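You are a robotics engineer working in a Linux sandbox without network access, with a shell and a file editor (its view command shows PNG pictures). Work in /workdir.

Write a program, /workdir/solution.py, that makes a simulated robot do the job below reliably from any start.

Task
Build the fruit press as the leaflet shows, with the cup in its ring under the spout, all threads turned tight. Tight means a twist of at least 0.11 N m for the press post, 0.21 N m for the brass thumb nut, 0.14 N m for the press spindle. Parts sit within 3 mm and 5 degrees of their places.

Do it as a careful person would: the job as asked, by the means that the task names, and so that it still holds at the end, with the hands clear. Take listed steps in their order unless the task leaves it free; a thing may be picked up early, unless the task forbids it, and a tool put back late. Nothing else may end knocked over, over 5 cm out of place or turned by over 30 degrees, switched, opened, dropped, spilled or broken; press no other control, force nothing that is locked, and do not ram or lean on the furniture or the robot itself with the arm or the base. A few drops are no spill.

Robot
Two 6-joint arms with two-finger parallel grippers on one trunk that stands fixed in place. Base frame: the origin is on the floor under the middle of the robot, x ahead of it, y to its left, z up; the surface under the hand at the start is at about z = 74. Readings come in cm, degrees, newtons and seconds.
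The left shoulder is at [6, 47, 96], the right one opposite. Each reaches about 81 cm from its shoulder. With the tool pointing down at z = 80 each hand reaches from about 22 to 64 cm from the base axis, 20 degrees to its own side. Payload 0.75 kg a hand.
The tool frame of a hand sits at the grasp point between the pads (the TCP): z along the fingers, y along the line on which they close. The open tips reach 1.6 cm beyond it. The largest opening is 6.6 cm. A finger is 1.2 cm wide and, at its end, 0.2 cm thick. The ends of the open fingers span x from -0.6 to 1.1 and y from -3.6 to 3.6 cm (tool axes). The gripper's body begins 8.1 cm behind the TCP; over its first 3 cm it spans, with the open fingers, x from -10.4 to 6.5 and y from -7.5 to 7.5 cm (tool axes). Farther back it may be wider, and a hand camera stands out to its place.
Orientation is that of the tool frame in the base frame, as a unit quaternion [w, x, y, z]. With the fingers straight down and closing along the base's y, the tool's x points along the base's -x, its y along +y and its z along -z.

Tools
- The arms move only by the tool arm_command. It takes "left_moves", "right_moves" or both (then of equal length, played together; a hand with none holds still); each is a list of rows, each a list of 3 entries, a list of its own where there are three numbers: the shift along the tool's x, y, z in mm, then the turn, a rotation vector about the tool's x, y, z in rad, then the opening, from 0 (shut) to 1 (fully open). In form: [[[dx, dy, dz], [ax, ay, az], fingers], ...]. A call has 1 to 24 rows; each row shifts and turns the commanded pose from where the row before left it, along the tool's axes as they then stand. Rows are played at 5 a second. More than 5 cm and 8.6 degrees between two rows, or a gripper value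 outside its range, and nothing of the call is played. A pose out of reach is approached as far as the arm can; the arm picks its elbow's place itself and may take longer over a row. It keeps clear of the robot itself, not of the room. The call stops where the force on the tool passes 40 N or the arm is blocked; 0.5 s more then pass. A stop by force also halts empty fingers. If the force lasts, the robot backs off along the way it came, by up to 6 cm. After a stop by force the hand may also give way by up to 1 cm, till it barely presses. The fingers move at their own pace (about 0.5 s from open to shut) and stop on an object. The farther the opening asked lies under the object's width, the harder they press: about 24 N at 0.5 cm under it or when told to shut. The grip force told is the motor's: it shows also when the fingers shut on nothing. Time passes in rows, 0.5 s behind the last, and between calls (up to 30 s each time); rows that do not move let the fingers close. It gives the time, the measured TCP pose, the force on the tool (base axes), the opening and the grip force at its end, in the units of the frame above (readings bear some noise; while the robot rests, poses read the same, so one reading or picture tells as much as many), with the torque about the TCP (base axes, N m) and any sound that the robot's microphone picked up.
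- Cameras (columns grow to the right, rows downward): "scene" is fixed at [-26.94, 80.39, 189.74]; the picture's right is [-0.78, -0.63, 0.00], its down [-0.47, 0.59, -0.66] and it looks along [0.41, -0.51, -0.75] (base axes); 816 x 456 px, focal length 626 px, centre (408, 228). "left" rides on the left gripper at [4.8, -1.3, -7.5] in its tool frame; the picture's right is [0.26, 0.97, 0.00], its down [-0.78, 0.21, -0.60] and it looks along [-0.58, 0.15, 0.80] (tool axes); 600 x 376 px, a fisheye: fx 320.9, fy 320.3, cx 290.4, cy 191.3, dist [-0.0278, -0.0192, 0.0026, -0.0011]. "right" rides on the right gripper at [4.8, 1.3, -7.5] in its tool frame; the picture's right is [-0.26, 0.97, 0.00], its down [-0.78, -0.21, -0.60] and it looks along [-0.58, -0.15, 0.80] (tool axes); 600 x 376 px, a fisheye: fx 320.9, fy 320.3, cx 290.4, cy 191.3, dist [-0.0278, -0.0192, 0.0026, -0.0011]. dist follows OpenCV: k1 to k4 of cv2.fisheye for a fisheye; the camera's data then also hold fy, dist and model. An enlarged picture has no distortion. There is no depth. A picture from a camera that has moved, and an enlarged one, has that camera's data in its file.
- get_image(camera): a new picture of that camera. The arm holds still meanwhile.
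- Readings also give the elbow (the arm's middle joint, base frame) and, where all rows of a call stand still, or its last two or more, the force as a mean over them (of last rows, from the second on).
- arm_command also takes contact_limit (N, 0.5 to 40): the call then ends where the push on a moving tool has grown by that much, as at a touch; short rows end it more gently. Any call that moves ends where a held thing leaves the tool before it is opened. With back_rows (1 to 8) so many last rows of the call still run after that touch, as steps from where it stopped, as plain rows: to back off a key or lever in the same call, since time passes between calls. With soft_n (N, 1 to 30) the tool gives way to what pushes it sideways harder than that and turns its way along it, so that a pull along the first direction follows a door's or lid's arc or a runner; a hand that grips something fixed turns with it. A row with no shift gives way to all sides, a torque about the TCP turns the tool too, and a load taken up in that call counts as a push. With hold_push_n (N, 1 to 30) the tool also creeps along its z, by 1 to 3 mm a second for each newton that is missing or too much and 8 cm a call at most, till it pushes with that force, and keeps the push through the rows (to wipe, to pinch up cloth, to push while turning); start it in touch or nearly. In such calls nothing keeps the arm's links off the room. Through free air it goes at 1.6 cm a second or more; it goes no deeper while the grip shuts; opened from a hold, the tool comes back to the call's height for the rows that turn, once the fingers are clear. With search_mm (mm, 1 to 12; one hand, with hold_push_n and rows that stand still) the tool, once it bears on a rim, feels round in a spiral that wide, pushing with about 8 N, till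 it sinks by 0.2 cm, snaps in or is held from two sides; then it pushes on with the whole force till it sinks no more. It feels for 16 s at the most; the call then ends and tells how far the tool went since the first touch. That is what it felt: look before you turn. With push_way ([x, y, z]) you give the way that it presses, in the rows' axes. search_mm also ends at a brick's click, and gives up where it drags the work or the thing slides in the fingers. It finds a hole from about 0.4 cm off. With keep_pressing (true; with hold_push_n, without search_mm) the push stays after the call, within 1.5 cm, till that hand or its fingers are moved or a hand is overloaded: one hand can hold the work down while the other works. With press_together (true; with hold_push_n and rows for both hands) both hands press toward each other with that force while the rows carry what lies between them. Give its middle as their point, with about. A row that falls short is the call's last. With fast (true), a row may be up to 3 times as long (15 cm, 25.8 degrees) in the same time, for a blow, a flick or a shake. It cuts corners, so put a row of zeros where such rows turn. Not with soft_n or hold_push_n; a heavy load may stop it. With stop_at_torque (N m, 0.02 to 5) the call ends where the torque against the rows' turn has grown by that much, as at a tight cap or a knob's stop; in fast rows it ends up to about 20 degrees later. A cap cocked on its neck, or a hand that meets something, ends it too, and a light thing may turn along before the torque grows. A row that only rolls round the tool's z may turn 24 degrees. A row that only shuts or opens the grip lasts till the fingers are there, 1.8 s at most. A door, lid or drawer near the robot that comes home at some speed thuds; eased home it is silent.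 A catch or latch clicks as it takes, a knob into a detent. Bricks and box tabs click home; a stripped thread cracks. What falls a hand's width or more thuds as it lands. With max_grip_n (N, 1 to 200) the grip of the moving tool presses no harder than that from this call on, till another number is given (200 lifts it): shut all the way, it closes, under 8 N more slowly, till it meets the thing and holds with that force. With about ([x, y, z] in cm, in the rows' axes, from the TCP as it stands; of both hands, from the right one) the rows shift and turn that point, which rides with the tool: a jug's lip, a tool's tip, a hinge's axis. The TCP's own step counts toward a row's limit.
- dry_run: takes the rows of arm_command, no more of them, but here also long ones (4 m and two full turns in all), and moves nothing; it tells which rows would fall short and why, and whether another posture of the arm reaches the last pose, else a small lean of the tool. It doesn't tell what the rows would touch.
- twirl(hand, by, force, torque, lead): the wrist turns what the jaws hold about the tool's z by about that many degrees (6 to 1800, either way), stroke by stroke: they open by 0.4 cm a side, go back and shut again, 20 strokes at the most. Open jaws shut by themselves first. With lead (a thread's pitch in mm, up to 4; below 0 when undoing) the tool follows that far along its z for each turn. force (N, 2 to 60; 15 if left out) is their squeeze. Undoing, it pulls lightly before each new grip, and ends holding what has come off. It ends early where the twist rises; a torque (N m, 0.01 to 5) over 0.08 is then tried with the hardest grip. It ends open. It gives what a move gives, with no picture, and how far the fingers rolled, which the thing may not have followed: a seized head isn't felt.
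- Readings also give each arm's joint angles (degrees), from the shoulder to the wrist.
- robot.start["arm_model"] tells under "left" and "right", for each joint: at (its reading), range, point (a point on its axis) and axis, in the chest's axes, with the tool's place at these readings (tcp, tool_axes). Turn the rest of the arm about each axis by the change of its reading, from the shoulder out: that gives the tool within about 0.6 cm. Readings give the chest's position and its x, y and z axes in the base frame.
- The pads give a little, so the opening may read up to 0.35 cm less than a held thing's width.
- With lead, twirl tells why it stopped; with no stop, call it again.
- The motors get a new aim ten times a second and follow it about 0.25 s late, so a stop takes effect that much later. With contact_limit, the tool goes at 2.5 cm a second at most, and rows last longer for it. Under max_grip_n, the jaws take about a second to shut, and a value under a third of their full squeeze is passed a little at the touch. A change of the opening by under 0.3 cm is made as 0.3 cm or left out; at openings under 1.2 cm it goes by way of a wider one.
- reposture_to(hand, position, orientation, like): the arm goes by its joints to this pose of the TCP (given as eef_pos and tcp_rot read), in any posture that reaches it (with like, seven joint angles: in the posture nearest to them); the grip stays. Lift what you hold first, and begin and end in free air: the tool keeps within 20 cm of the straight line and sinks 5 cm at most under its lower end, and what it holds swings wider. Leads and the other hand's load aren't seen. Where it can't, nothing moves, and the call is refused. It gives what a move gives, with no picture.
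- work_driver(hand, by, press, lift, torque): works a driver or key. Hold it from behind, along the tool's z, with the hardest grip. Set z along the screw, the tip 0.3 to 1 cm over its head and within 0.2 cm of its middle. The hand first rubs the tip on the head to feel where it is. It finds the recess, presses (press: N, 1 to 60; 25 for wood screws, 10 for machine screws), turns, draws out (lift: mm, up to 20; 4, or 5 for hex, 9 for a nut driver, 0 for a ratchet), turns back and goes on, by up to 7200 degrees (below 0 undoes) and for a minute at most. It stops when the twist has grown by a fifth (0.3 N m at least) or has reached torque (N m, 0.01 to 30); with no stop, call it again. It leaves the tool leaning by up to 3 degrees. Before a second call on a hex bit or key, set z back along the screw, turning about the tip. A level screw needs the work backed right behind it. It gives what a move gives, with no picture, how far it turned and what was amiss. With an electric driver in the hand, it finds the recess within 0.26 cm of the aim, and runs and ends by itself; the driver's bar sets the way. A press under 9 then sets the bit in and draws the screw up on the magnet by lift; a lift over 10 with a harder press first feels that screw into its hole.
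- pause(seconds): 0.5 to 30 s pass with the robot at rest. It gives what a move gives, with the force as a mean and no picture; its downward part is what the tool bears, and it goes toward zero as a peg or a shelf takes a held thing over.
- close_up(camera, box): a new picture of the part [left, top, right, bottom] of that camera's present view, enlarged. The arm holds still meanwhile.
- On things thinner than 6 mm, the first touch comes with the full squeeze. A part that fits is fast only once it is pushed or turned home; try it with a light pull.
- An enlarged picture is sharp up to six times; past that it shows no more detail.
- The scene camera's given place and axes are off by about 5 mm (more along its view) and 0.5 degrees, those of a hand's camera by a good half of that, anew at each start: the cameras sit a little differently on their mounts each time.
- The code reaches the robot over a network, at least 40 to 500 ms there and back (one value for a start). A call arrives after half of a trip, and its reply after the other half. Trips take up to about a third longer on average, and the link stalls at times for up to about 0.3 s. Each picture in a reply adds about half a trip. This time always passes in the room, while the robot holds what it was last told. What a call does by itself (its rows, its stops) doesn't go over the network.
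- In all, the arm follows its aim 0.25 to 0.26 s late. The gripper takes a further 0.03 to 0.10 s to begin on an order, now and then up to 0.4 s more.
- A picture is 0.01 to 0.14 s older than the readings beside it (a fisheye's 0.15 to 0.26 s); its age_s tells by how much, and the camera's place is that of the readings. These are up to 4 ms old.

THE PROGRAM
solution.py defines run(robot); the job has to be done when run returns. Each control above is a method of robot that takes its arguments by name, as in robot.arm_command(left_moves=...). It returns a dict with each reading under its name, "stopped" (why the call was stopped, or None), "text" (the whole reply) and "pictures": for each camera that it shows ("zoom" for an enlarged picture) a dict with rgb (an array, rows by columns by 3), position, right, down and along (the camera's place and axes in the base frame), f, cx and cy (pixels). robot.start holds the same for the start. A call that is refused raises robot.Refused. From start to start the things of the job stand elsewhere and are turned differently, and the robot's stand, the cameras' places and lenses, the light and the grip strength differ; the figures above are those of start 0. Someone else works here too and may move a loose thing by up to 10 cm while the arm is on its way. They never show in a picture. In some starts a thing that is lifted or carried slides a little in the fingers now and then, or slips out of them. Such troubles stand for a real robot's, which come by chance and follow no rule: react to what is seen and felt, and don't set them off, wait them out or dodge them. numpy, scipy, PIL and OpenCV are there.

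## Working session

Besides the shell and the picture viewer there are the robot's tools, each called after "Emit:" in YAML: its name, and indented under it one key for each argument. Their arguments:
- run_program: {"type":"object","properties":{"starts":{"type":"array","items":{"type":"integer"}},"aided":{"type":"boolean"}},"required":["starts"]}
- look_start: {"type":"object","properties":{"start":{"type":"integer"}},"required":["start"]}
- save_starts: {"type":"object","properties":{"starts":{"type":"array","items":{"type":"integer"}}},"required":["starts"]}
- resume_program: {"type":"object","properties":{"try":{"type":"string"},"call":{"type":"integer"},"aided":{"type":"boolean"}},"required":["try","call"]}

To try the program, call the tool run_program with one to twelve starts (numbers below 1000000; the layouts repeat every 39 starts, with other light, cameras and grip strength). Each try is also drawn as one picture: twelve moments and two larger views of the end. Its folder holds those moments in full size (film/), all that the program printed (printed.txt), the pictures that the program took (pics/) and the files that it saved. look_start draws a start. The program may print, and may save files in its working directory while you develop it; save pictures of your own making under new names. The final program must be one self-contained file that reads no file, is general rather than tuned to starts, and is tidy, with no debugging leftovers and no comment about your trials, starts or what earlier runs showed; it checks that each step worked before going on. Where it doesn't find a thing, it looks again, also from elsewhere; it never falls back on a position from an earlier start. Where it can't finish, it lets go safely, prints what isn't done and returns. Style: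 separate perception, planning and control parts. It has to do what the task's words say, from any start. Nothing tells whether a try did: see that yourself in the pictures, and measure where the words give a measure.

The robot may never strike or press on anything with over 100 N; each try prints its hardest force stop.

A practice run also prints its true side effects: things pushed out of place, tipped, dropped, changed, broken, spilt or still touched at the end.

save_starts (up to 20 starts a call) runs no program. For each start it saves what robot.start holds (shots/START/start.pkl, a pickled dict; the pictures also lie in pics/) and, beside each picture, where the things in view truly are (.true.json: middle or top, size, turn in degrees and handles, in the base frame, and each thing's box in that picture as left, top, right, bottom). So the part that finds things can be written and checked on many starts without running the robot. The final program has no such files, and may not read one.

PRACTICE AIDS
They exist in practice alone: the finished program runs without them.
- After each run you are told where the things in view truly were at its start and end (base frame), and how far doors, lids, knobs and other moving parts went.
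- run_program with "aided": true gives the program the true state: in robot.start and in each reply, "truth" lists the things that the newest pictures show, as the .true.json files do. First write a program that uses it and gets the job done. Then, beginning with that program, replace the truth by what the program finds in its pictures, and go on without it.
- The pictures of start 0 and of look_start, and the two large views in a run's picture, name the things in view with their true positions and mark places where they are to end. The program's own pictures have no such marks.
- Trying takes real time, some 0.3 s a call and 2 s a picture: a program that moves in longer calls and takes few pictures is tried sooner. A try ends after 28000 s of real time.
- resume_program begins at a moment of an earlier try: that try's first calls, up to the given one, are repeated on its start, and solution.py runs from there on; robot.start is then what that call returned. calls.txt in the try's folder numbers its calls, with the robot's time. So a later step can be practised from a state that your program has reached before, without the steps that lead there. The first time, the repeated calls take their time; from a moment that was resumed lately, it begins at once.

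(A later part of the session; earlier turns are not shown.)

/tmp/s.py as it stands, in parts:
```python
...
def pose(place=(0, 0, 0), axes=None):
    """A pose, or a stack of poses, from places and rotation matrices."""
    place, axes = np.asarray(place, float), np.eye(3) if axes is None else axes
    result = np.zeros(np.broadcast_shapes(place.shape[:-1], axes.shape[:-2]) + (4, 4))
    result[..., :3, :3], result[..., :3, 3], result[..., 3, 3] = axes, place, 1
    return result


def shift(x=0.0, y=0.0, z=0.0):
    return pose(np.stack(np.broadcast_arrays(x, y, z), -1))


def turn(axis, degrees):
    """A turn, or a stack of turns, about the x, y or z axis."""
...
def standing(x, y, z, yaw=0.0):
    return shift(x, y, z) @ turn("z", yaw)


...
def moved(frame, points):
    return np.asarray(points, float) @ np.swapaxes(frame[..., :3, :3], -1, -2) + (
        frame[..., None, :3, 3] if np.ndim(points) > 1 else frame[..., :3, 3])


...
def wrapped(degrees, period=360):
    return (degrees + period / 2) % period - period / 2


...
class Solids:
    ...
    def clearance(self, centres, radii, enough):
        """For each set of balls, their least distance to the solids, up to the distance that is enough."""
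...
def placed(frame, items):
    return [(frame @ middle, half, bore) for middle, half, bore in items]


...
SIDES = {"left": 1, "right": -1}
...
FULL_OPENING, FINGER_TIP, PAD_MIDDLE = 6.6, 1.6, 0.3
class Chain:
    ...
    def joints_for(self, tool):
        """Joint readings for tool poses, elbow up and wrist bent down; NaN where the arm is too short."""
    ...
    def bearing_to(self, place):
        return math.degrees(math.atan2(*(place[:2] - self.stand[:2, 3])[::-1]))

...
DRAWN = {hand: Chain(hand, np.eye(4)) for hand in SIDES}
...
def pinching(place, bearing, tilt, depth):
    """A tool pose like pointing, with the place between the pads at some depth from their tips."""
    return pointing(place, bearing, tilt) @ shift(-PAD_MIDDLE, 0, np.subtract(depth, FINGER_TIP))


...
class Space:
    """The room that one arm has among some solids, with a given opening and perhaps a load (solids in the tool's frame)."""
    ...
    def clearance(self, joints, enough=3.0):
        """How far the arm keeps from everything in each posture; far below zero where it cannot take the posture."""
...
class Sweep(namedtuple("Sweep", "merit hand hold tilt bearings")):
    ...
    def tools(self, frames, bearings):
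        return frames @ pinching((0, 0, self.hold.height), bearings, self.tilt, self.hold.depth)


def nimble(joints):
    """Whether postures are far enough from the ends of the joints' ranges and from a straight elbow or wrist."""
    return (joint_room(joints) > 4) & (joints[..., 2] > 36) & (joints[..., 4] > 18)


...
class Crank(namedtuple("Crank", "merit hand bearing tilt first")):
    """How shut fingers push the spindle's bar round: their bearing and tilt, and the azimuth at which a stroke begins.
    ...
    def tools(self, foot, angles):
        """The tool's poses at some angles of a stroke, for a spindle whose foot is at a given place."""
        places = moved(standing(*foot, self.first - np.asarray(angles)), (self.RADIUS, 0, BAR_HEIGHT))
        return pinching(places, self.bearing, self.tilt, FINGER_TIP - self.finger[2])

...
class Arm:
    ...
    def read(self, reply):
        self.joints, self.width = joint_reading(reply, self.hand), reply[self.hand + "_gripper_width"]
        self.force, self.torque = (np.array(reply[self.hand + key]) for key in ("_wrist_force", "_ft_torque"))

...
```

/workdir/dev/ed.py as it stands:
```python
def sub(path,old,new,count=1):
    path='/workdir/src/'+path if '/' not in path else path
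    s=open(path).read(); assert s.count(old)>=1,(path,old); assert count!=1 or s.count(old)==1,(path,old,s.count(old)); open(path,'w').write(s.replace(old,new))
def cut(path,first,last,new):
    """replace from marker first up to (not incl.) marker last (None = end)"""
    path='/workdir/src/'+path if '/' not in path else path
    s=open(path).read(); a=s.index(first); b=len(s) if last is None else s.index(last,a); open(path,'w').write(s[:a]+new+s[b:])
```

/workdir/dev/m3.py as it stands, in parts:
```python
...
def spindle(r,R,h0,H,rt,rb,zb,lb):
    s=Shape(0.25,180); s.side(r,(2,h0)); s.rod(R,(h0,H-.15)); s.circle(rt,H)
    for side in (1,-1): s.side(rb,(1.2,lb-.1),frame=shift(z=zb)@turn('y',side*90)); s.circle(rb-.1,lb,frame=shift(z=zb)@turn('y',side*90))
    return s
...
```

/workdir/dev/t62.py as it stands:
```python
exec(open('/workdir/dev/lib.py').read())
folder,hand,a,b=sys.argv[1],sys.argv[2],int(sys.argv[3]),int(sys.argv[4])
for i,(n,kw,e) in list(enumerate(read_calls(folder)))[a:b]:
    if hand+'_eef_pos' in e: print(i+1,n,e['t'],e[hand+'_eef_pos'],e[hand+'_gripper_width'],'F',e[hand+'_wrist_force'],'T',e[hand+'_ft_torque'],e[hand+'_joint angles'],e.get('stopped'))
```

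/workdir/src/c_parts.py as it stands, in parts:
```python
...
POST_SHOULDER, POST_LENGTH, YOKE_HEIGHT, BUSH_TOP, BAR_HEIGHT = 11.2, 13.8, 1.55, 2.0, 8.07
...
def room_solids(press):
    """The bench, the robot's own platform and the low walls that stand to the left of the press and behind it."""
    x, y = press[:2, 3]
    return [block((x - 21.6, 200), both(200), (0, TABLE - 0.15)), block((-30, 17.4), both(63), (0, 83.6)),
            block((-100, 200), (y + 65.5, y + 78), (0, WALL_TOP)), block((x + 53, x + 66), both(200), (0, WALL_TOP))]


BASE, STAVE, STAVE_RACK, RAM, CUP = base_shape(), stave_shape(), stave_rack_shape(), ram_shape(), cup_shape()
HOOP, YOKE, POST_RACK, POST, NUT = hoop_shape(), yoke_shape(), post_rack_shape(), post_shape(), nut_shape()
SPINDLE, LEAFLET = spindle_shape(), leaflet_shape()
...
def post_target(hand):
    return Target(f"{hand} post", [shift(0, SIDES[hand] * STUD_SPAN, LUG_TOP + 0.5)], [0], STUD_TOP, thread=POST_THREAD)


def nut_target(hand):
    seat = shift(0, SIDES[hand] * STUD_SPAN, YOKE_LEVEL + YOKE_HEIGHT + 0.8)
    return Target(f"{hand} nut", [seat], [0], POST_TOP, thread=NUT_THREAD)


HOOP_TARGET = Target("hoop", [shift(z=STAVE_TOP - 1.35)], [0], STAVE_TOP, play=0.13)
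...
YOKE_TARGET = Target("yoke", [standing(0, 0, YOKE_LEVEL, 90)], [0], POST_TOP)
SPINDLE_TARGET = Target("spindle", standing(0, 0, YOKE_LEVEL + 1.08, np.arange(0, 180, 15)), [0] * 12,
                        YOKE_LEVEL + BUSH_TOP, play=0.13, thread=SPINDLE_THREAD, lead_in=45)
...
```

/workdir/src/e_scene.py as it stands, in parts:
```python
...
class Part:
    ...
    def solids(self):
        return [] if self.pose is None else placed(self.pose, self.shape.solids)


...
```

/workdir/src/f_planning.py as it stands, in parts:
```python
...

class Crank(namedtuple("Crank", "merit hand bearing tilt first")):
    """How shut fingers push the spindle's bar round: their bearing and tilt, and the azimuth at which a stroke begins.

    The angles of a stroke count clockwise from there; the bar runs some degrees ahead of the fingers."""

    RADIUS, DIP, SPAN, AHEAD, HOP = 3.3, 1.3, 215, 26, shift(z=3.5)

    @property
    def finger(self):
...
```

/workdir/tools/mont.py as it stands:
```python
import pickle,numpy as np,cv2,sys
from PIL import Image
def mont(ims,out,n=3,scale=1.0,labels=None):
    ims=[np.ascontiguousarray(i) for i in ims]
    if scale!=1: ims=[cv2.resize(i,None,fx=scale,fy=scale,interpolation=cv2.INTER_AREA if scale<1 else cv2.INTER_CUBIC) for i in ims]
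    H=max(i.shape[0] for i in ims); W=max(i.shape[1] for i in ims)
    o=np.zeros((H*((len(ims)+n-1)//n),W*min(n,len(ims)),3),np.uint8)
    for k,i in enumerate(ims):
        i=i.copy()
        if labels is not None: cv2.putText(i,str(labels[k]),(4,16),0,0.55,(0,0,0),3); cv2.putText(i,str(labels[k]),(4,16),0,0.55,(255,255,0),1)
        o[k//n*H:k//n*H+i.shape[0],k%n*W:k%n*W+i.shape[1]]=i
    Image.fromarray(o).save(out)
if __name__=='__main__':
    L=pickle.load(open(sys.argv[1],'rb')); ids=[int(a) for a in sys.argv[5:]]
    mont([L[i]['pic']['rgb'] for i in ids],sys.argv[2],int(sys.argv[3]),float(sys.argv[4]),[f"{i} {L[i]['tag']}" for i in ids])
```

```bash
cd /workdir; export OMP_NUM_THREADS=1 OPENBLAS_NUM_THREADS=1; python dev/t62.py runs/037_start35 left 1013 1021 | cut -c1-330;  python dev/t62.py runs/037_start35 left 1029 1036 | cut -c1-330; sed -n '/\] crank/,$p' runs/037_start34/notes.txt | grep "crank\|push\|lean\|placed\|trouble" | cut -c1-170 | tail -14; for s in 0 36; do echo == $s; sed -n '/\] crank/,$p' runs/037_start$s/notes.txt | grep "crank\|push\|lean\|placed\|trouble" | cut -c1-170 | grep -B7 -A3 -m2 "lean"; done
```

```text
1014 arm_command 2438.5 [39.41, 13.2, 99.75] 0.0 F [-4.2, 3.3, 0.8] T [-0.06, -0.02, 0.03] [43.5, 22.3, 0.0, 71.2, 4.3, 84.6, -2.1] None
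1015 arm_command 2440.4 [40.78, 13.52, 99.64] 0.0 F [-5.9, 4.3, 0.3] T [0.01, -0.08, -0.03] [42.1, 24.3, 0.0, 68.2, 4.3, 86.0, -3.8] None
1016 arm_command 2442.5 [41.9, 13.15, 99.53] 0.0 F [-16.3, 11.8, 0.9] T [0.01, -0.01, 0.03] [41.5, 27.5, 0.0, 63.2, 4.6, 88.7, -4.9] None
1017 arm_command 2444.0 [42.11, 13.45, 99.51] 0.05 F [-2.6, 4.0, 2.4] T [0.02, 0.0, 0.06] [41.0, 27.5, 0.0, 63.3, 4.7, 88.9, -4.7] stopped in row 4 (left hand): the force on the tool passed its limit at 53 N (the readings are from after the stop); the commanded pose is now the measured one
1018 arm_command 2445.2 [42.09, 13.42, 99.69] 0.0 F [-2.0, 3.1, -2.5] T [0.06, 0.1, 0.01] [41.0, 27.5, 0.0, 62.9, 4.7, 89.3, -4.7] None
1019 reposture_to 2446.3 [42.03, 13.4, 99.78] 0.0 F [-2.1, 1.3, -1.4] T [-0.01, -0.09, -0.02] [41.1, 27.6, 0.0, 62.7, 4.8, 89.6, -4.7] None
1020 arm_command 2448.1 [41.75, 13.79, 99.6] 0.0 F [3.8, -4.3, 1.1] T [0.04, 0.08, -0.03] [41.0, 25.5, 0.0, 66.4, 4.7, 86.8, -4.7] None
1021 arm_command 2450.3 [41.8, 13.83, 103.36] 0.0 F [-0.8, 0.0, -1.8] T [-0.02, -0.07, -0.04] [40.9, 25.5, 0.0, 59.4, 4.6, 93.4, -4.6] None
1030 arm_command 2472.3 [41.38, 13.83, 99.22] 0.0 F [-3.2, 3.0, -0.8] T [0.02, -0.13, 0.02] [41.4, 24.9, 0.0, 68.1, 4.3, 85.7, -4.1] None
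1031 arm_command 2474.1 [42.23, 13.58, 99.29] 0.01 F [-17.5, 15.1, 2.9] T [0.0, -0.24, 0.03] [40.9, 28.1, 0.0, 62.7, 4.4, 89.6, -4.9] None
1032 arm_command 2475.8 [42.22, 13.62, 99.37] 0.0 F [-3.8, 2.4, 5.8] T [0.09, -0.07, 0.04] [40.8, 30.2, 0.0, 59.2, 4.5, 93.5, -4.8] stopped in row 5 (left hand): the force on the tool passed its limit at 48 N (the readings are from after the stop); the commanded pose is now the measured one
1033 arm_command 2477.5 [42.21, 13.64, 99.36] 0.0 F [-2.0, 2.1, 2.1] T [0.0, -0.05, -0.03] [40.8, 29.7, 0.0, 60.0, 4.5, 92.7, -4.8] stopped in row 4 (left hand): the force on the tool passed its limit at 48 N (the readings are from after the stop); the commanded pose is now the measured one
1034 arm_command 2478.6 [42.28, 13.58, 99.88] 0.0 F [-2.7, 2.8, -1.9] T [-0.05, -0.03, -0.01] [40.8, 29.7, 0.0, 59.0, 4.5, 93.4, -4.8] None
1035 reposture_to 2479.7 [42.25, 13.56, 100.05] 0.0 F [-1.3, 3.5, -2.1] T [0.0, -0.03, 0.0] [40.8, 29.7, 0.0, 58.7, 4.6, 93.8, -4.8] None
1036 arm_command 2481.7 [41.93, 13.86, 99.36] 0.0 F [4.1, -4.6, 0.7] T [0.02, 0.09, -0.08] [40.8, 25.9, 0.0, 66.3, 4.6, 86.6, -4.7] None
[1012] push angle=86 lag=3.19 up=0.10 F=2.79
[1013] push angle=116 lag=3.25 up=0.05 F=4.39
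[1014] push angle=148 lag=1.66 up=-0.01 F=5.72
[1015] push angle=178 lag=1.09 up=0.05 F=4.35
[1016] push angle=202 lag=7.10 up=0.07 F=4.85
[1017] push angle=206 lag=8.09 up=0.09 F=4.11
[1022] placed spindle off=[-0.02  0.02 -0.01  0.24  0.31  5.34] at=[-0.02 -0.01 16.93] yaw=165.64
[1026] push angle=23 lag=6.00 up=0.12 F=5.64
[1027] push angle=37 lag=22.43 up=0.23 F=7.00
[1028] lean went=4.77 up=0.17 F=16.41 force=[  2.7 -20.8   3.8] radius=3.57
[1029] lean went=4.39 up=0.08 F=21.01 force=[ -4.2 -22.9   1.3] radius=3.59
[1030] lean went=3.82 up=-0.05 F=25.80 force=[ -2.8 -29.7  -4. ] radius=3.66
[1036] placed spindle off=[ 0.    0.01  0.06 -0.16 -0.14  5.02] at=[-0.03 -0.02 16.95] yaw=150.78
[1059] placed cup off=[-0.1  -0.09  0.01  1.18 -0.02 -0.  ] at=[-12.3   -0.09   1.21] yaw=-0.00
== 0
[1050] push angle=56 lag=3.92 up=-0.01 F=1.78
[1051] push angle=83 lag=6.20 up=0.04 F=-1.85
[1052] push angle=114 lag=5.76 up=0.17 F=5.31
[1053] push angle=149 lag=0.84 up=0.02 F=6.50
[1054] push angle=175 lag=4.08 up=-0.02 F=10.22
[1055] push angle=196 lag=13.98 up=0.09 F=15.24
[1056] push angle=196 lag=18.37 up=0.09 F=21.56
[1057] lean went=0.32 up=0.11 F=-1.34 force=[ 2.9 -1.3  3.3] radius=3.66
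[1063] placed spindle off=[ 0.    0.01  0.01 -0.04 -0.02  1.04] at=[ 0.02  0.02 16.88] yaw=0.87
[1066] push angle=125 lag=-0.15 up=0.04 F=4.25
[1067] push angle=157 lag=-2.08 up=0.05 F=4.93
[1068] push angle=185 lag=-0.83 up=-0.02 F=3.56
[1069] push angle=193 lag=21.37 up=-0.03 F=23.94
[1070] lean went=-0.84 up=-0.01 F=0.71 force=[-0.2  0.7  6.9] radius=3.55
[1076] placed spindle off=[-0.   -0.01  0.   -0.01 -0.1  -0.06] at=[ 0.02  0.01 16.89] yaw=0.81
[1079] push angle=123 lag=1.10 up=0.02 F=3.88
[1080] push angle=154 lag=0.46 up=-0.03 F=5.06
== 36
[1001] push angle=58 lag=1.23 up=-0.01 F=0.55
[1002] push angle=82 lag=7.64 up=-0.02 F=-0.89
[1003] push angle=114 lag=5.62 up=0.12 F=4.35
[1004] push angle=146 lag=3.00 up=0.12 F=6.52
[1005] push angle=176 lag=3.41 up=0.01 F=8.88
[1006] push angle=195 lag=14.30 up=0.04 F=20.03
[1007] push angle=196 lag=18.88 up=0.04 F=24.05
[1008] lean went=0.26 up=0.04 F=1.37 force=[1.6 1.3 2.2] radius=3.59
[1014] placed spindle off=[-0.01 -0.04  0.01 -0.04  0.01  2.84] at=[-0.04  0.11 16.91] yaw=-0.00
[1017] push angle=115 lag=-0.06 up=0.08 F=4.04
[1018] push angle=145 lag=-0.90 up=0.07 F=4.63
[1019] push angle=175 lag=-0.73 up=0.02 F=4.41
[1020] push angle=193 lag=11.63 up=0.03 F=15.96
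[1021] push angle=194 lag=20.91 up=0.03 F=25.92
[1022] lean went=-1.11 up=0.04 F=1.88 force=[-2.5  1.9  5.7] radius=3.48
[1028] placed spindle off=[ 0.   -0.01 -0.   -0.17 -0.07  0.34] at=[-0.03  0.1  16.91] yaw=0.02
[1031] push angle=115 lag=-0.84 up=0.12 F=3.92
[1032] push angle=146 lag=-1.16 up=0.07 F=4.53
```

```bash
cd /workdir; export OMP_NUM_THREADS=1 OPENBLAS_NUM_THREADS=1; for s in 22 5 16 0 34 36; do grep "\] crank" runs/037_start$s/notes.txt | head -1; done; cat > dev/t66.py <<'E'
exec(open('/workdir/dev/lib.py').read())
np.set_printoptions(suppress=True,linewidth=220,precision=2)
for hand,press in (('right',(56,-5)),('left',(56,15)),('left',(51,10)),('left',(46,5)),('left',(41,10))):
    chain=DRAWN[hand]; foot=np.array([*press,74+18.5]); b=chain.bearing_to(foot)
    for tilt in (5,20,30,40,50):
      for early in (105,):
        crank=Crank(0,hand,b,tilt,b+180+early)
        if not nimble(chain.joints_for(crank.tools(foot,np.arange(0,216,5)))).all(): continue
        def room(bar,angles,rises=(0,)):
            space=Space(chain,placed(standing(*foot,crank.first-bar),SPINDLE.solids[2:]),0)
            return np.min([space.clearance(chain.joints_for(shift(z=r)@crank.tools(foot,angles)),0.7) for r in rises],0)
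        ahead=[next(a for a in range(90,0,-1) if room(ang+a,np.array([ang]))[0]<0) for ang in (0,45,90,135,180,215)]
        print(hand,press,tilt,'ahead',ahead,room(215+ahead[-1],np.arange(0,130,10),(0,1,2)))
E
python dev/t66.py
```

```text
[1061] crank Crank(merit=-50.5, hand='right', bearing=40.30108746650298, tilt=40, first=325.30108746650296) 
[962] crank Crank(merit=-50.5, hand='right', bearing=46.30643225695408, tilt=40, first=331.30643225695405) 
[1061] crank Crank(merit=-35.5, hand='left', bearing=-39.79735602467281, tilt=25, first=245.2026439753272) 
[944] crank Crank(merit=-14.0, hand='left', bearing=-46.595693327468325, tilt=5, first=223.40430667253167) 
[891] crank Crank(merit=-7.5, hand='left', bearing=-42.558897510854074, tilt=0, first=212.44110248914592) 
[896] crank Crank(merit=-24.0, hand='left', bearing=-50.367480397921184, tilt=15, first=219.63251960207882) 
right (56, -5) 40 ahead [63, 43, 24, 32, 32, 30] [ 0.05 -0.12 -0.26 -0.5  -0.83 -0.46 -0.7  -0.7  -0.73 -0.26  0.23  0.67  0.7 ]
right (56, -5) 50 ahead [84, 48, 26, 37, 37, 32] [-0.43 -0.43 -0.7  -0.87 -0.64 -0.61 -0.72 -0.6  -0.66 -0.49 -0.01  0.47  0.7 ]
left (56, 15) 20 ahead [34, 31, 22, 29, 29, 28] [ 0.7   0.52  0.24 -0.03 -0.52 -0.62 -0.56 -0.65 -0.61 -0.07  0.41  0.7   0.7 ]
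left (56, 15) 30 ahead [46, 37, 23, 30, 30, 28] [ 0.48  0.29 -0.04 -0.34 -0.49 -0.65 -0.54 -0.67 -0.64 -0.11  0.38  0.7   0.7 ]
left (56, 15) 40 ahead [63, 43, 24, 32, 32, 30] [ 0.05 -0.12 -0.26 -0.5  -0.83 -0.46 -0.7  -0.7  -0.73 -0.26  0.23  0.67  0.7 ]
left (56, 15) 50 ahead [84, 48, 26, 37, 37, 32] [-0.43 -0.43 -0.7  -0.87 -0.64 -0.61 -0.72 -0.6  -0.66 -0.49 -0.01  0.47  0.7 ]
left (51, 10) 20 ahead [34, 31, 22, 29, 29, 28] [ 0.7   0.52  0.24 -0.03 -0.52 -0.62 -0.56 -0.65 -0.61 -0.07  0.41  0.7   0.7 ]
left (51, 10) 30 ahead [46, 37, 23, 30, 30, 28] [ 0.48  0.29 -0.04 -0.34 -0.49 -0.65 -0.54 -0.67 -0.64 -0.11  0.38  0.7   0.7 ]
left (51, 10) 40 ahead [63, 43, 24, 32, 32, 30] [ 0.05 -0.12 -0.26 -0.5  -0.83 -0.46 -0.7  -0.7  -0.73 -0.26  0.23  0.67  0.7 ]
left (51, 10) 50 ahead [84, 48, 26, 37, 37, 32] [-0.43 -0.43 -0.7  -0.87 -0.64 -0.61 -0.72 -0.6  -0.66 -0.49 -0.01  0.47  0.7 ]
left (46, 5) 20 ahead [34, 31, 22, 29, 29, 28] [ 0.7   0.52  0.24 -0.03 -0.52 -0.62 -0.56 -0.65 -0.61 -0.07  0.41  0.7   0.7 ]
left (46, 5) 30 ahead [46, 37, 23, 30, 30, 28] [ 0.48  0.29 -0.04 -0.34 -0.49 -0.65 -0.54 -0.67 -0.64 -0.11  0.38  0.7   0.7 ]
left (46, 5) 40 ahead [63, 43, 24, 32, 32, 30] [ 0.05 -0.12 -0.26 -0.5  -0.83 -0.46 -0.7  -0.7  -0.73 -0.26  0.23  0.67  0.7 ]
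left (46, 5) 50 ahead [84, 48, 26, 37, 37, 32] [-0.43 -0.43 -0.7  -0.87 -0.64 -0.61 -0.72 -0.6  -0.66 -0.49 -0.01  0.47  0.7 ]
left (41, 10) 5 ahead [30, 29, 22, 30, 30, 29] [ 0.7   0.7   0.57  0.15 -0.27 -0.48 -0.57 -0.6  -0.58 -0.13  0.25  0.64  0.7 ]
left (41, 10) 20 ahead [34, 31, 22, 29, 29, 28] [ 0.7   0.52  0.24 -0.03 -0.52 -0.62 -0.56 -0.65 -0.61 -0.07  0.41  0.7   0.7 ]
left (41, 10) 30 ahead [46, 37, 23, 30, 30, 28] [ 0.48  0.29 -0.04 -0.34 -0.49 -0.65 -0.54 -0.67 -0.64 -0.11  0.38  0.7   0.7 ]
left (41, 10) 40 ahead [63, 43, 24, 32, 32, 30] [ 0.05 -0.12 -0.26 -0.5  -0.83 -0.46 -0.7  -0.7  -0.73 -0.26  0.23  0.67  0.7 ]
```

```bash
cd /workdir; export OMP_NUM_THREADS=1 OPENBLAS_NUM_THREADS=1; cp -r src dev/old/src_ctx9; cat > /tmp/e.py <<'E'
exec(open('/workdir/dev/ed.py').read())
cut('f_planning.py','class Crank(',None,'''class Crank(namedtuple("Crank", "merit hand bearing tilt first span")):
    """How shut fingers push the spindle's bar round: their bearing and tilt, the azimuth at which a stroke begins and
    its span. The angles of a stroke count clockwise from its beginning; the bar runs some degrees ahead of the fingers."""

    RADIUS, DIP, AHEAD, HOP, ENTRY_ROOM = 3.3, 1.2, 28, shift(z=3.5), 0.3

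    @property
    def finger(self):
        """The point of the tool that is level with the bar."""
        return PAD_MIDDLE, 0, FINGER_TIP - self.DIP / math.cos(math.radians(self.tilt))

    def tools(self, foot, angles):
        """The tool's poses at some angles of a stroke, for a spindle whose foot is at a given place."""
        places = moved(standing(*foot, self.first - np.asarray(angles)), (self.RADIUS, 0, BAR_HEIGHT))
        return pinching(places, self.bearing, self.tilt, FINGER_TIP - self.finger[2])

    def angle_of(self, tool, foot):
        x, y, _ = moved(tool, self.finger) - foot
        return wrapped(self.first - math.degrees(math.atan2(y, x)) - self.span / 2) + self.span / 2

    def way_at(self, angle):
        """The direction in which fingers at an angle have to push the bar."""
        return turn("z", self.first - angle - self.AHEAD - 90)[:3, 0]

    def entry(self, chain, spindle):
        """The first angle at which the fingers can come down beside the bar of a spindle with this pose."""
        angles, space = np.arange(0, 180, 5), Space(chain, placed(spindle, SPINDLE.solids[2:]), 0)
        tools = self.tools(spindle[:3, 3], angles)
        room = np.min([space.clearance(chain.joints_for(shift(z=rise) @ tools), self.ENTRY_ROOM) for rise in (0, 1, 2)], 0)
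        return angles[room.argmax()]


def plan_crank(chain, solids, top, home):
    """The best way for an arm to crank the spindle, whose foot sinks from one place to another.

    A stroke has to leave the bar so that the next one can begin behind its other end."""
    bearing, cranks = chain.bearing_to(top), []
    high, low = Space(chain, solids + placed(pose(top), SPINDLE.solids[:2]), 0), Space(chain, solids, 0)
    for tilt, early, span in itertools.product(range(0, 61, 5), (60, 75, 90, 105), (215, 230, 245)):
        crank, angles = Crank(-tilt - early / 10 - span / 5, chain.hand, bearing, tilt, bearing + 180 + early, span), np.arange(0, span + 1, 5)
        postures = chain.joints_for(np.array([crank.tools(top, angles), crank.tools(home, angles), Crank.HOP @ crank.tools(top, angles)]))
        if nimble(postures).all() and min(high.clearance(postures[0]).min(), low.clearance(postures[1]).min()) > 0.2:
            if crank.entry(chain, standing(*top, crank.first - span - crank.AHEAD + 10)) == 0:
                cranks.append(crank)
    return max(cranks, default=None)

''')
E
python /tmp/e.py; cat > dev/t66.py <<'E'
exec(open('/workdir/dev/lib.py').read())
import time
for x in (40,41,46,51,56,57.5):
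  for y in (-6,0,5,10,16):
    press=standing(x,y,74); solids=room_solids(press)+placed(press,BASE.solids)+placed(press@YOKE_TARGET.home,YOKE.solids)+placed(press@HOOP_TARGET.home,HOOP.solids)
    for h in SIDES: solids+=placed(press@nut_target(h).home,NUT.solids)+placed(press@post_target(h).home,POST.solids)
    t=time.time(); ends=[(press@s)[:3,3] for s in (SPINDLE_TARGET.seats[0],SPINDLE_TARGET.home)]
    cs=[plan_crank(DRAWN[h],solids,*ends) for h in SIDES]
    print(x,y,[c and (c.tilt,round(c.first-c.bearing-180),c.span) for c in cs],'%.1f'%(time.time()-t))
E
python dev/t66.py
```

```text
40 -6 [None, (10, 105, 215)] 0.6
40 0 [(25, 90, 215), (25, 90, 215)] 0.5
40 5 [(15, 90, 215), None] 0.6
40 10 [(5, 75, 215), None] 0.6
40 16 [(0, 60, 215), None] 0.6
41 -6 [None, (15, 90, 215)] 0.5
41 0 [(25, 90, 215), (25, 90, 215)] 0.5
41 5 [(15, 90, 215), None] 0.6
41 10 [(5, 90, 215), None] 0.6
41 16 [(0, 60, 215), None] 0.6
46 -6 [None, (20, 105, 215)] 0.4
46 0 [None, None] 0.5
46 5 [(25, 90, 215), None] 0.4
46 10 [(15, 90, 215), None] 0.4
46 16 [(5, 90, 215), None] 0.5
51 -6 [None, None] 0.3
51 0 [None, None] 0.3
51 5 [None, None] 0.3
51 10 [(25, 90, 215), None] 0.3
51 16 [(15, 90, 215), None] 0.4
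56 -6 [None, None] 0.2
56 0 [None, None] 0.2
56 5 [None, None] 0.2
56 10 [None, None] 0.3
56 16 [(25, 90, 215), None] 0.3
57.5 -6 [None, None] 0.2
57.5 0 [None, None] 0.1
57.5 5 [None, None] 0.2
57.5 10 [None, None] 0.3
57.5 16 [None, None] 0.3
```

```bash
cd /workdir; export OMP_NUM_THREADS=1 OPENBLAS_NUM_THREADS=1; cat > dev/t67.py <<'E'
exec(open('/workdir/dev/lib.py').read())
np.set_printoptions(suppress=True,linewidth=220,precision=1)
for x,y,h in ((56,-5,'right'),(51,0,'right'),(56,5,'left')):
    press=standing(x,y,74); solids=room_solids(press)+placed(press,BASE.solids)+placed(press@YOKE_TARGET.home,YOKE.solids)+placed(press@HOOP_TARGET.home,HOOP.solids)
    for k in SIDES: solids+=placed(press@nut_target(k).home,NUT.solids)+placed(press@post_target(k).home,POST.solids)
    top,home=[(press@s)[:3,3] for s in (SPINDLE_TARGET.seats[0],SPINDLE_TARGET.home)]
    chain=DRAWN[h]; b=chain.bearing_to(top)
    high, low = Space(chain, solids + placed(pose(top), SPINDLE.solids[:2]), 0), Space(chain, solids, 0)
    ang=np.arange(-150,181,15); print(x,y,ang)
    for tilt in range(25,61,5):
        crank=Crank(0,h,b,tilt,b+180,215)
        P=chain.joints_for(np.array([crank.tools(top, ang), crank.tools(home, ang), Crank.HOP @ crank.tools(top, ang)]))
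        ok=nimble(P).all(0); hi=high.clearance(P[0]); lo=low.clearance(P[1])
        print(tilt,' '.join(('   R' if not o else '%4.1f'%min(a,c)) for o,a,c in zip(ok,hi,lo)))
E
python dev/t67.py
```

```text
56 -5 [-150 -135 -120 -105  -90  -75  -60  -45  -30  -15    0   15   30   45   60   75   90  105  120  135  150  165  180]
25    R    R    R    R    R    R    R    R    R    R    R    R    R    R    R    R    R    R    R    R    R    R    R
30    R    R    R    R    R    R    R    R  0.8  0.8  0.8  0.8  0.8    R    R    R    R    R    R    R    R    R    R
35    R    R    R    R    R  0.9  0.9  0.9  0.8  0.7  0.7  0.7  0.8  0.9  0.9  0.9    R    R    R    R    R    R    R
40    R    R    R  0.6  0.9  0.9  0.9  0.9  0.7  0.6  0.6  0.6  0.7  0.9  0.9  0.9  0.9  0.6    R    R    R    R    R
45 -1.0 -0.6  0.0  0.5  0.8  0.9  0.9  0.8  0.6  0.4  0.4  0.4  0.6  0.8  0.9  0.9  0.8  0.5  0.0 -0.6 -1.0    R    R
50 -1.0 -0.7  0.0  0.4  0.8  0.9  0.9  0.8  0.5  0.3  0.2  0.3  0.5  0.8  0.9  0.9  0.8  0.4  0.0 -0.7 -1.0 -1.0 -0.8
55 -1.2 -0.8 -0.0  0.3  0.7  0.8    R    R    R    R    R    R    R    R    R  0.8  0.7  0.3 -0.0 -0.8 -1.2 -1.2 -0.9
60    R    R    R    R    R    R    R    R    R    R    R    R    R    R    R    R    R    R    R    R    R    R    R
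51 0 [-150 -135 -120 -105  -90  -75  -60  -45  -30  -15    0   15   30   45   60   75   90  105  120  135  150  165  180]
25    R    R    R    R    R    R    R    R    R    R    R    R    R    R    R    R    R    R    R    R    R    R    R
30    R    R    R    R    R    R    R    R  0.8  0.8  0.8  0.8  0.8    R    R    R    R    R    R    R    R    R    R
35    R    R    R    R    R  0.9  0.9  0.9  0.8  0.7  0.7  0.7  0.8  0.9  0.9  0.9    R    R    R    R    R    R    R
40    R    R    R  0.6  0.9  0.9  0.9  0.9  0.7  0.6  0.6  0.6  0.7  0.9  0.9  0.9  0.9  0.6    R    R    R    R    R
45 -1.0 -0.6  0.0  0.5  0.8  0.9  0.9  0.8  0.6  0.4  0.4  0.4  0.6  0.8  0.9  0.9  0.8  0.5  0.0 -0.6 -1.0 -1.0    R
50 -1.0 -0.7  0.0  0.4  0.8  0.9  0.9  0.8  0.5  0.3  0.2  0.3  0.5  0.8  0.9  0.9  0.8  0.4  0.0 -0.7 -1.0 -1.0 -0.8
55 -1.2 -0.8 -0.0  0.3  0.7  0.8    R    R    R    R    R    R    R    R    R  0.8  0.7  0.3 -0.0 -0.8 -1.2 -1.2 -0.9
60    R    R    R    R    R    R    R    R    R    R    R    R    R    R    R    R    R    R    R    R    R    R    R
56 5 [-150 -135 -120 -105  -90  -75  -60  -45  -30  -15    0   15   30   45   60   75   90  105  120  135  150  165  180]
25    R    R    R    R    R    R    R    R    R    R    R    R    R    R    R    R    R    R    R    R    R    R    R
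30    R    R    R    R    R    R    R    R  0.8  0.8  0.8  0.8  0.8    R    R    R    R    R    R    R    R    R    R
35    R    R    R    R    R  0.9  0.9  0.9  0.8  0.7  0.7  0.7  0.8  0.9  0.9  0.9    R    R    R    R    R    R    R
40    R    R    R  0.6  0.9  0.9  0.9  0.9  0.7  0.6  0.6  0.6  0.7  0.9  0.9  0.9  0.9  0.6    R    R    R    R    R
45 -1.0 -0.6  0.0  0.5  0.8  0.9  0.9  0.8  0.6  0.4  0.4  0.4  0.6  0.8  0.9  0.9  0.8  0.5  0.0 -0.6 -1.0    R    R
50 -1.0 -0.7  0.0  0.4  0.8  0.9  0.9  0.8  0.5  0.3  0.2  0.3  0.5  0.8  0.9  0.9  0.8  0.4  0.0 -0.7 -1.0 -1.0 -0.8
55 -1.2 -0.8 -0.0  0.3  0.7  0.8    R    R    R    R    R    R    R    R    R  0.8  0.7  0.3 -0.0 -0.8 -1.2 -1.2 -0.9
60    R    R    R    R    R    R    R    R    R    R    R    R    R    R    R    R    R    R    R    R    R    R    R
```

```bash
cd /workdir; export OMP_NUM_THREADS=1 OPENBLAS_NUM_THREADS=1; cat > /tmp/e.py <<'E'
exec(open('/workdir/dev/ed.py').read())
sub('f_planning.py','''class Crank(namedtuple("Crank", "merit hand bearing tilt first span")):
    """How shut fingers push the spindle's bar round: their bearing and tilt, the azimuth at which a stroke begins and
    its span. The angles of a stroke count clockwise from its beginning; the bar runs some degrees ahead of the fingers."""
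''','''class Crank(namedtuple("Crank", "merit hand bearing tilt swing first span")):
    """How shut fingers push the spindle's bar round: their bearing and tilt, the share of their way round by which
    that bearing swings along, the azimuth at which a stroke begins and its span.

    The angles of a stroke count clockwise from its beginning; the bar runs some degrees ahead of the fingers."""
''')
sub('f_planning.py','''        places = moved(standing(*foot, self.first - np.asarray(angles)), (self.RADIUS, 0, BAR_HEIGHT))
        return pinching(places, self.bearing, self.tilt, FINGER_TIP - self.finger[2])''','''        azimuths = self.first - np.asarray(angles)
        places = moved(standing(*foot, azimuths), (self.RADIUS, 0, BAR_HEIGHT))
        return pinching(places, self.bearing + self.swing * (azimuths - self.bearing - 180), self.tilt, FINGER_TIP - self.finger[2])''')
sub('f_planning.py','''    for tilt, early, span in itertools.product(range(0, 61, 5), (60, 75, 90, 105), (215, 230, 245)):
        crank, angles = Crank(-tilt - early / 10 - span / 5, chain.hand, bearing, tilt, bearing + 180 + early, span), np.arange(0, span + 1, 5)
''','''    for tilt, swing, early, span in itertools.product(range(0, 61, 5), (0, 0.15, 0.3), (75, 90, 105, 120), (215, 230)):
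        crank = Crank(-tilt - 20 * swing - early / 10 - span / 5, chain.hand, bearing, tilt, swing, bearing + 180 + early, span)
        angles = np.arange(0, span + 1, 5)
''')
E
python /tmp/e.py; sed -i 's/(c.tilt,round/(c.tilt,c.swing,round/' dev/t66.py; python dev/t66.py
```

```text
40 -6 [(40, 0.15, 105, 230), (10, 0, 105, 215)] 1.6
40 0 [(25, 0, 90, 215), (25, 0, 90, 215)] 1.5
40 5 [(15, 0, 90, 215), (35, 0.15, 120, 230)] 1.6
40 10 [(5, 0, 75, 215), None] 1.7
40 16 [(0, 0, 75, 215), None] 1.7
41 -6 [(40, 0.15, 105, 230), (15, 0, 90, 215)] 1.4
41 0 [(25, 0, 90, 215), (25, 0, 90, 215)] 1.2
41 5 [(15, 0, 90, 215), (40, 0.15, 105, 230)] 1.4
41 10 [(5, 0, 90, 215), None] 1.4
41 16 [(0, 0, 75, 215), None] 1.5
46 -6 [None, (20, 0, 105, 215)] 0.9
46 0 [(35, 0.15, 90, 215), (35, 0.15, 90, 215)] 1.0
46 5 [(25, 0, 90, 215), None] 0.9
46 10 [(15, 0, 90, 215), None] 1.0
46 16 [(5, 0, 90, 215), None] 1.3
51 -6 [None, (30, 0.15, 105, 215)] 0.7
51 0 [None, None] 0.5
51 5 [(35, 0.15, 90, 215), None] 0.6
51 10 [(25, 0, 90, 215), None] 0.7
51 16 [(15, 0, 90, 215), None] 1.0
56 -6 [None, None] 0.4
56 0 [None, None] 0.3
56 5 [None, None] 0.4
56 10 [(40, 0.15, 105, 230), None] 0.6
56 16 [(25, 0, 90, 215), None] 0.7
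57.5 -6 [None, None] 0.3
57.5 0 [None, None] 0.2
57.5 5 [None, None] 0.3
57.5 10 [(40, 0.15, 105, 230), None] 0.5
57.5 16 [(30, 0.15, 105, 215), None] 0.6
```

```bash
cd /workdir; export OMP_NUM_THREADS=1 OPENBLAS_NUM_THREADS=1; cat > dev/t67.py <<'E'
exec(open('/workdir/dev/lib.py').read())
np.set_printoptions(suppress=True,linewidth=220,precision=1)
for x,y,h in ((56,-5,'right'),(56,5,'left')):
    press=standing(x,y,74); solids=room_solids(press)+placed(press,BASE.solids)+placed(press@YOKE_TARGET.home,YOKE.solids)+placed(press@HOOP_TARGET.home,HOOP.solids)
    for k in SIDES: solids+=placed(press@nut_target(k).home,NUT.solids)+placed(press@post_target(k).home,POST.solids)
    top,home=[(press@s)[:3,3] for s in (SPINDLE_TARGET.seats[0],SPINDLE_TARGET.home)]
    chain=DRAWN[h]; b=chain.bearing_to(top)
    high, low = Space(chain, solids + placed(pose(top), SPINDLE.solids[:2]), 0), Space(chain, solids, 0)
    ang=np.arange(-135,151,15); print(x,y,ang)
    for swing in (0,.1,.2,.3):
      for tilt in range(40,56,5):
        crank=Crank(0,h,b,tilt,swing,b+180,215)
        P=chain.joints_for(np.array([crank.tools(top, ang), crank.tools(home, ang), Crank.HOP @ crank.tools(top, ang)]))
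        ok=nimble(P).all(0); hi=high.clearance(P[0]); lo=low.clearance(P[1])
        def room(bar,a):
            space=Space(chain,placed(standing(*top,crank.first-bar),SPINDLE.solids[2:]),0)
            return space.clearance(chain.joints_for(crank.tools(top,np.array([a]))),0.7)[0]
        ahead=[next((a for a in range(90,0,-1) if room(an+a,an)<m),0) for an,m in ((-105,.3),(-90,.3),(-75,.3),(105,0),(120,0))]
        print(swing,tilt,' '.join(('   R' if not o else '%4.1f'%min(a,c)) for o,a,c in zip(ok,hi,lo)),ahead, (P[0,9]).round())
E
python dev/t67.py
```

```text
56 -5 [-135 -120 -105  -90  -75  -60  -45  -30  -15    0   15   30   45   60   75   90  105  120  135  150]
0 40    R    R  0.6  0.9  0.9  0.9  0.9  0.7  0.6  0.6  0.6  0.7  0.9  0.9  0.9  0.9  0.6    R    R    R [72, 63, 56, 29, 27] [40. 28. 67. -0. 45.  0.]
0 45 -0.6  0.0  0.5  0.8  0.9  0.9  0.8  0.6  0.4  0.4  0.4  0.6  0.8  0.9  0.9  0.8  0.5  0.0 -0.6 -1.0 [82, 70, 59, 30, 28] [40. 26. 73.  0. 36. -0.]
0 50 -0.7  0.0  0.4  0.8  0.9  0.9  0.8  0.5  0.3  0.2  0.3  0.5  0.8  0.9  0.9  0.8  0.4  0.0 -0.7 -1.0 [90, 77, 65, 32, 90] [40. 24. 78.  0. 27.  0.]
0 55 -0.8 -0.0  0.3  0.7  0.8    R    R    R    R    R    R    R    R    R  0.8  0.7  0.3 -0.0 -0.8 -1.2 [90, 82, 69, 90, 90] [40. 23. 83. -0. 19.  0.]
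0.1 40    R    R    R  0.9  0.9  0.9  0.9  0.7  0.6  0.6  0.6  0.7  0.9  0.9  0.9  0.9    R    R    R    R [66, 59, 52, 30, 29] [40. 28. 67. -0. 45.  0.]
0.1 45 -0.0  0.4  0.8  0.9  0.9  0.9  0.8  0.6  0.4  0.4  0.4  0.6  0.8  0.9  0.9  0.9  0.8  0.4 -0.0    R [74, 64, 55, 31, 30] [40. 26. 73.  0. 36. -0.]
0.1 50 -0.1  0.3  0.7  0.9  0.9  0.8  0.7  0.5  0.3  0.2  0.3  0.5  0.7  0.8  0.9  0.9  0.7  0.3 -0.1 -0.7 [81, 70, 58, 33, 31] [40. 24. 78.  0. 27.  0.]
0.1 55 -0.1  0.2  0.6  0.8  0.8  0.8  0.6    R    R    R    R    R  0.6  0.8  0.8  0.8  0.6  0.2 -0.1 -0.8 [88, 73, 63, 36, 90] [40. 23. 83. -0. 19.  0.]
0.2 40    R    R    R  0.9  0.9  0.9  0.8  0.7  0.6  0.6  0.6  0.7  0.8  0.9  0.9  0.9    R    R    R    R [60, 54, 48, 31, 30] [40. 28. 67. -0. 45.  0.]
0.2 45    R    R  0.9  0.9  0.9  0.8  0.7  0.5  0.4  0.4  0.4  0.5  0.7  0.8  0.9  0.9  0.9    R    R    R [66, 57, 51, 32, 31] [40. 26. 73.  0. 36. -0.]
0.2 50    R  0.6  0.9  0.9  0.9  0.8  0.6  0.4  0.2  0.2  0.2  0.4  0.6  0.8  0.9  0.9  0.9  0.6    R    R [72, 63, 53, 34, 33] [40. 24. 78.  0. 27.  0.]
0.2 55  0.2  0.5  0.8  0.8  0.8  0.7  0.5    R    R    R    R    R  0.5  0.7  0.8  0.8  0.8  0.5  0.2 -0.0 [76, 66, 55, 38, 35] [40. 23. 83. -0. 19.  0.]
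0.3 40    R    R    R    R  0.9  0.9  0.8  0.6  0.6  0.6  0.6  0.6  0.8  0.9  0.9    R    R    R    R    R [55, 50, 43, 30, 90] [40. 28. 67. -0. 45.  0.]
0.3 45    R    R    R  0.9  0.9  0.8  0.7  0.5  0.4  0.4  0.4  0.5  0.7  0.8  0.9  0.9    R    R    R    R [58, 53, 47, 33, 32] [40. 26. 73.  0. 36. -0.]
0.3 50    R    R  0.9  0.9  0.8  0.7  0.5  0.3  0.2  0.2  0.2  0.3  0.5  0.7  0.8  0.9  0.9    R    R    R [64, 54, 49, 36, 34] [40. 24. 78.  0. 27.  0.]
0.3 55    R  0.8  0.8  0.8  0.8  0.6  0.4  0.2    R    R    R  0.2  0.4  0.6  0.8  0.8  0.8  0.8    R    R [68, 58, 49, 40, 38] [40. 23. 83. -0. 19.  0.]
56 5 [-135 -120 -105  -90  -75  -60  -45  -30  -15    0   15   30   45   60   75   90  105  120  135  150]
0 40    R    R  0.6  0.9  0.9  0.9  0.9  0.7  0.6  0.6  0.6  0.7  0.9  0.9  0.9  0.9  0.6    R    R    R [72, 63, 56, 29, 27] [40. 28. 67. -0. 45.  0.]
0 45 -0.6  0.0  0.5  0.8  0.9  0.9  0.8  0.6  0.4  0.4  0.4  0.6  0.8  0.9  0.9  0.8  0.5  0.0 -0.6 -1.0 [82, 70, 59, 30, 28] [40. 26. 73. -0. 36.  0.]
0 50 -0.7  0.0  0.4  0.8  0.9  0.9  0.8  0.5  0.3  0.2  0.3  0.5  0.8  0.9  0.9  0.8  0.4  0.0 -0.7 -1.0 [90, 77, 65, 32, 90] [40. 24. 78. -0. 27.  0.]
0 55 -0.8 -0.0  0.3  0.7  0.8    R    R    R    R    R    R    R    R    R  0.8  0.7  0.3 -0.0 -0.8 -1.2 [90, 82, 69, 90, 90] [40. 23. 83. -0. 19.  0.]
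0.1 40    R    R    R  0.9  0.9  0.9  0.9  0.7  0.6  0.6  0.6  0.7  0.9  0.9  0.9  0.9    R    R    R    R [66, 59, 52, 30, 29] [40. 28. 67. -0. 45.  0.]
0.1 45 -0.0  0.4  0.8  0.9  0.9  0.9  0.8  0.6  0.4  0.4  0.4  0.6  0.8  0.9  0.9  0.9  0.8  0.4 -0.0    R [74, 64, 55, 31, 30] [40. 26. 73. -0. 36.  0.]
0.1 50 -0.1  0.3  0.7  0.9  0.9  0.8  0.7  0.5  0.3  0.2  0.3  0.5  0.7  0.8  0.9  0.9  0.7  0.3 -0.1 -0.7 [81, 70, 58, 33, 31] [40. 24. 78. -0. 27.  0.]
0.1 55 -0.1  0.2  0.6  0.8  0.8  0.8  0.6    R    R    R    R    R  0.6  0.8  0.8  0.8  0.6  0.2 -0.1 -0.8 [88, 73, 63, 36, 90] [40. 23. 83. -0. 19.  0.]
0.2 40    R    R    R  0.9  0.9  0.9  0.8  0.7  0.6  0.6  0.6  0.7  0.8  0.9  0.9  0.9    R    R    R    R [60, 54, 48, 31, 30] [40. 28. 67. -0. 45.  0.]
0.2 45    R    R  0.9  0.9  0.9  0.8  0.7  0.5  0.4  0.4  0.4  0.5  0.7  0.8  0.9  0.9  0.9    R    R    R [66, 57, 51, 32, 31] [40. 26. 73. -0. 36.  0.]
0.2 50    R  0.6  0.9  0.9  0.9  0.8  0.6  0.4  0.2  0.2  0.2  0.4  0.6  0.8  0.9  0.9  0.9  0.6    R    R [72, 63, 53, 34, 33] [40. 24. 78. -0. 27.  0.]
0.2 55  0.2  0.5  0.8  0.8  0.8  0.7  0.5    R    R    R    R    R  0.5  0.7  0.8  0.8  0.8  0.5  0.2 -0.0 [76, 66, 55, 38, 35] [40. 23. 83. -0. 19.  0.]
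0.3 40    R    R    R    R  0.9  0.9  0.8  0.6  0.6  0.6  0.6  0.6  0.8  0.9  0.9    R    R    R    R    R [55, 50, 43, 30, 90] [40. 28. 67. -0. 45.  0.]
0.3 45    R    R    R  0.9  0.9  0.8  0.7  0.5  0.4  0.4  0.4  0.5  0.7  0.8  0.9  0.9    R    R    R    R [58, 53, 47, 33, 32] [40. 26. 73. -0. 36.  0.]
0.3 50    R    R  0.9  0.9  0.8  0.7  0.5  0.3  0.2  0.2  0.2  0.3  0.5  0.7  0.8  0.9  0.9    R    R    R [64, 54, 49, 36, 34] [40. 24. 78. -0. 27.  0.]
0.3 55    R  0.8  0.8  0.8  0.8  0.6  0.4  0.2    R    R    R  0.2  0.4  0.6  0.8  0.8  0.8  0.8    R    R [68, 58, 49, 40, 38] [40. 23. 83. -0. 19.  0.]
```

```bash
cd /workdir; export OMP_NUM_THREADS=1 OPENBLAS_NUM_THREADS=1; cat > /tmp/e.py <<'E'
exec(open('/workdir/dev/ed.py').read())
cut('f_planning.py','    def entry(self, chain, spindle):',None,'''    def entry(self, chain, spindle):
        """An early angle at which the fingers can come down beside the bar of a spindle with this pose, and their room."""
        angles, space = np.arange(0, 180, 5), Space(chain, placed(spindle, SPINDLE.solids[2:]), 0)
        tools = self.tools(spindle[:3, 3], angles)
        room = np.min([space.clearance(chain.joints_for(shift(z=rise) @ tools), 0.4) for rise in (0, 1, 2)], 0)
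        best = (room - angles / 200).argmax()
        return angles[best], room[best]


def plan_crank(chain, solids, top, home):
    """The best way for an arm to crank the spindle, whose foot sinks from one place to another.

    A stroke has to leave the bar so that the next one can begin behind its other end."""
    bearing, cranks = chain.bearing_to(top), []
    high, low = Space(chain, solids + placed(pose(top), SPINDLE.solids[:2]), 0), Space(chain, solids, 0)
    for tilt, swing, early, span in itertools.product(range(0, 61, 5), (0, 0.12), (75, 90, 105, 115), (215, 235)):
        crank = Crank(-tilt - 20 * swing - early / 10 - span / 5, chain.hand, bearing, tilt, swing, bearing + 180 + early, span)
        angles = np.arange(0, span + 1, 5)
        postures = chain.joints_for(np.array([crank.tools(top, angles), crank.tools(home, angles), Crank.HOP @ crank.tools(top, angles)]))
        if nimble(postures).all() and min(high.clearance(postures[0]).min(), low.clearance(postures[1]).min()) > 0.2:
            start, room = crank.entry(chain, standing(*top, crank.first - span - crank.AHEAD + 5))
            cranks += [crank._replace(merit=crank.merit + 100 * room)] * (start == 0)
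    return max(cranks, default=None)

''')
sub('f_planning.py','RADIUS, DIP, AHEAD, HOP, ENTRY_ROOM = 3.3, 1.2, 28, shift(z=3.5), 0.3','RADIUS, DIP, AHEAD, HOP = 3.3, 1.2, 28, shift(z=3.5)')
E
python /tmp/e.py; sed -i 's/c.span) for/c.span,round(c.entry(DRAWN[c.hand],standing(*ends[0],c.first-c.span-23))[1],2)) for/' dev/t66.py; python dev/t66.py
```

```text
Traceback (most recent call last):
  File "/workdir/dev/t66.py", line 8, in <module>
    cs=[plan_crank(DRAWN[h],solids,*ends) for h in SIDES]
        ~~~~~~~~~~^^^^^^^^^^^^^^^^^^^^^^^
  File "/workdir/src/f_planning.py", line 365, in plan_crank
    cranks += [crank._replace(merit=crank.merit + 100 * room)] * (start == 0)
              ~~~~~~~~~~~~~~~~~~~~~~~~~~~~~~~~~~~~~~~~~~~~~~~~~^~~~~~~~~~~~~~
TypeError: can't multiply sequence by non-int of type 'numpy.bool'
```

```bash
cd /workdir; export OMP_NUM_THREADS=1 OPENBLAS_NUM_THREADS=1; cat > /tmp/e.py <<'E'
exec(open('/workdir/dev/ed.py').read())
sub('f_planning.py','cranks += [crank._replace(merit=crank.merit + 100 * room)] * (start == 0)','cranks += [crank._replace(merit=crank.merit + 100 * room)] if start == 0 else []')
E
python /tmp/e.py; python dev/t66.py | sed 's/np.float64//g'
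```

```text
40 -6 [(40, 0.12, 105, 235, (0.4)), (10, 0, 105, 215, (0.4))] 1.0
40 0 [(25, 0, 90, 215, (0.4)), (25, 0, 90, 215, (0.4))] 0.9
40 5 [(15, 0, 90, 215, (0.4)), (35, 0.12, 90, 215, (0.4))] 1.0
40 10 [(5, 0, 75, 215, (0.4)), (50, 0.12, 115, 235, (-0.06))] 1.0
40 16 [(0, 0, 75, 215, (0.4)), None] 1.0
41 -6 [(40, 0.12, 105, 235, (0.4)), (15, 0, 90, 215, (0.4))] 0.9
41 0 [(25, 0, 90, 215, (0.4)), (25, 0, 90, 215, (0.4))] 0.9
41 5 [(15, 0, 90, 215, (0.4)), (40, 0.12, 105, 235, (0.4))] 0.9
41 10 [(5, 0, 90, 215, (0.4)), (50, 0.12, 115, 235, (-0.06))] 0.9
41 16 [(0, 0, 75, 215, (0.4)), None] 1.0
46 -6 [(50, 0.12, 115, 235, (-0.06)), (20, 0, 105, 215, (0.4))] 0.7
46 0 [(35, 0.12, 90, 215, (0.4)), (35, 0.12, 90, 215, (0.4))] 0.8
46 5 [(25, 0, 90, 215, (0.4)), (45, 0.12, 115, 235, (0.27))] 0.7
46 10 [(15, 0, 90, 215, (0.4)), None] 0.7
46 16 [(5, 0, 90, 215, (0.4)), None] 0.9
51 -6 [None, (30, 0, 105, 215, (0.4))] 0.5
51 0 [(45, 0.12, 105, 235, (0.4)), (45, 0.12, 105, 235, (0.4))] 0.5
51 5 [(30, 0, 105, 215, (0.4)), None] 0.5
51 10 [(25, 0, 90, 215, (0.4)), None] 0.5
51 16 [(15, 0, 90, 215, (0.4)), None] 0.7
56 -6 [None, (45, 0.12, 105, 235, (0.4))] 0.3
56 0 [None, None] 0.3
56 5 [(45, 0.12, 105, 235, (0.4)), None] 0.3
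56 10 [(35, 0.12, 115, 235, (0.4)), None] 0.4
56 16 [(25, 0, 90, 215, (0.4)), None] 0.5
57.5 -6 [None, (45, 0.12, 115, 235, (0.27))] 0.3
57.5 0 [None, None] 0.2
57.5 5 [(50, 0.12, 115, 235, (-0.06)), None] 0.2
57.5 10 [(40, 0.12, 105, 235, (0.4)), None] 0.4
57.5 16 [(30, 0, 105, 215, (0.4)), None] 0.4
```

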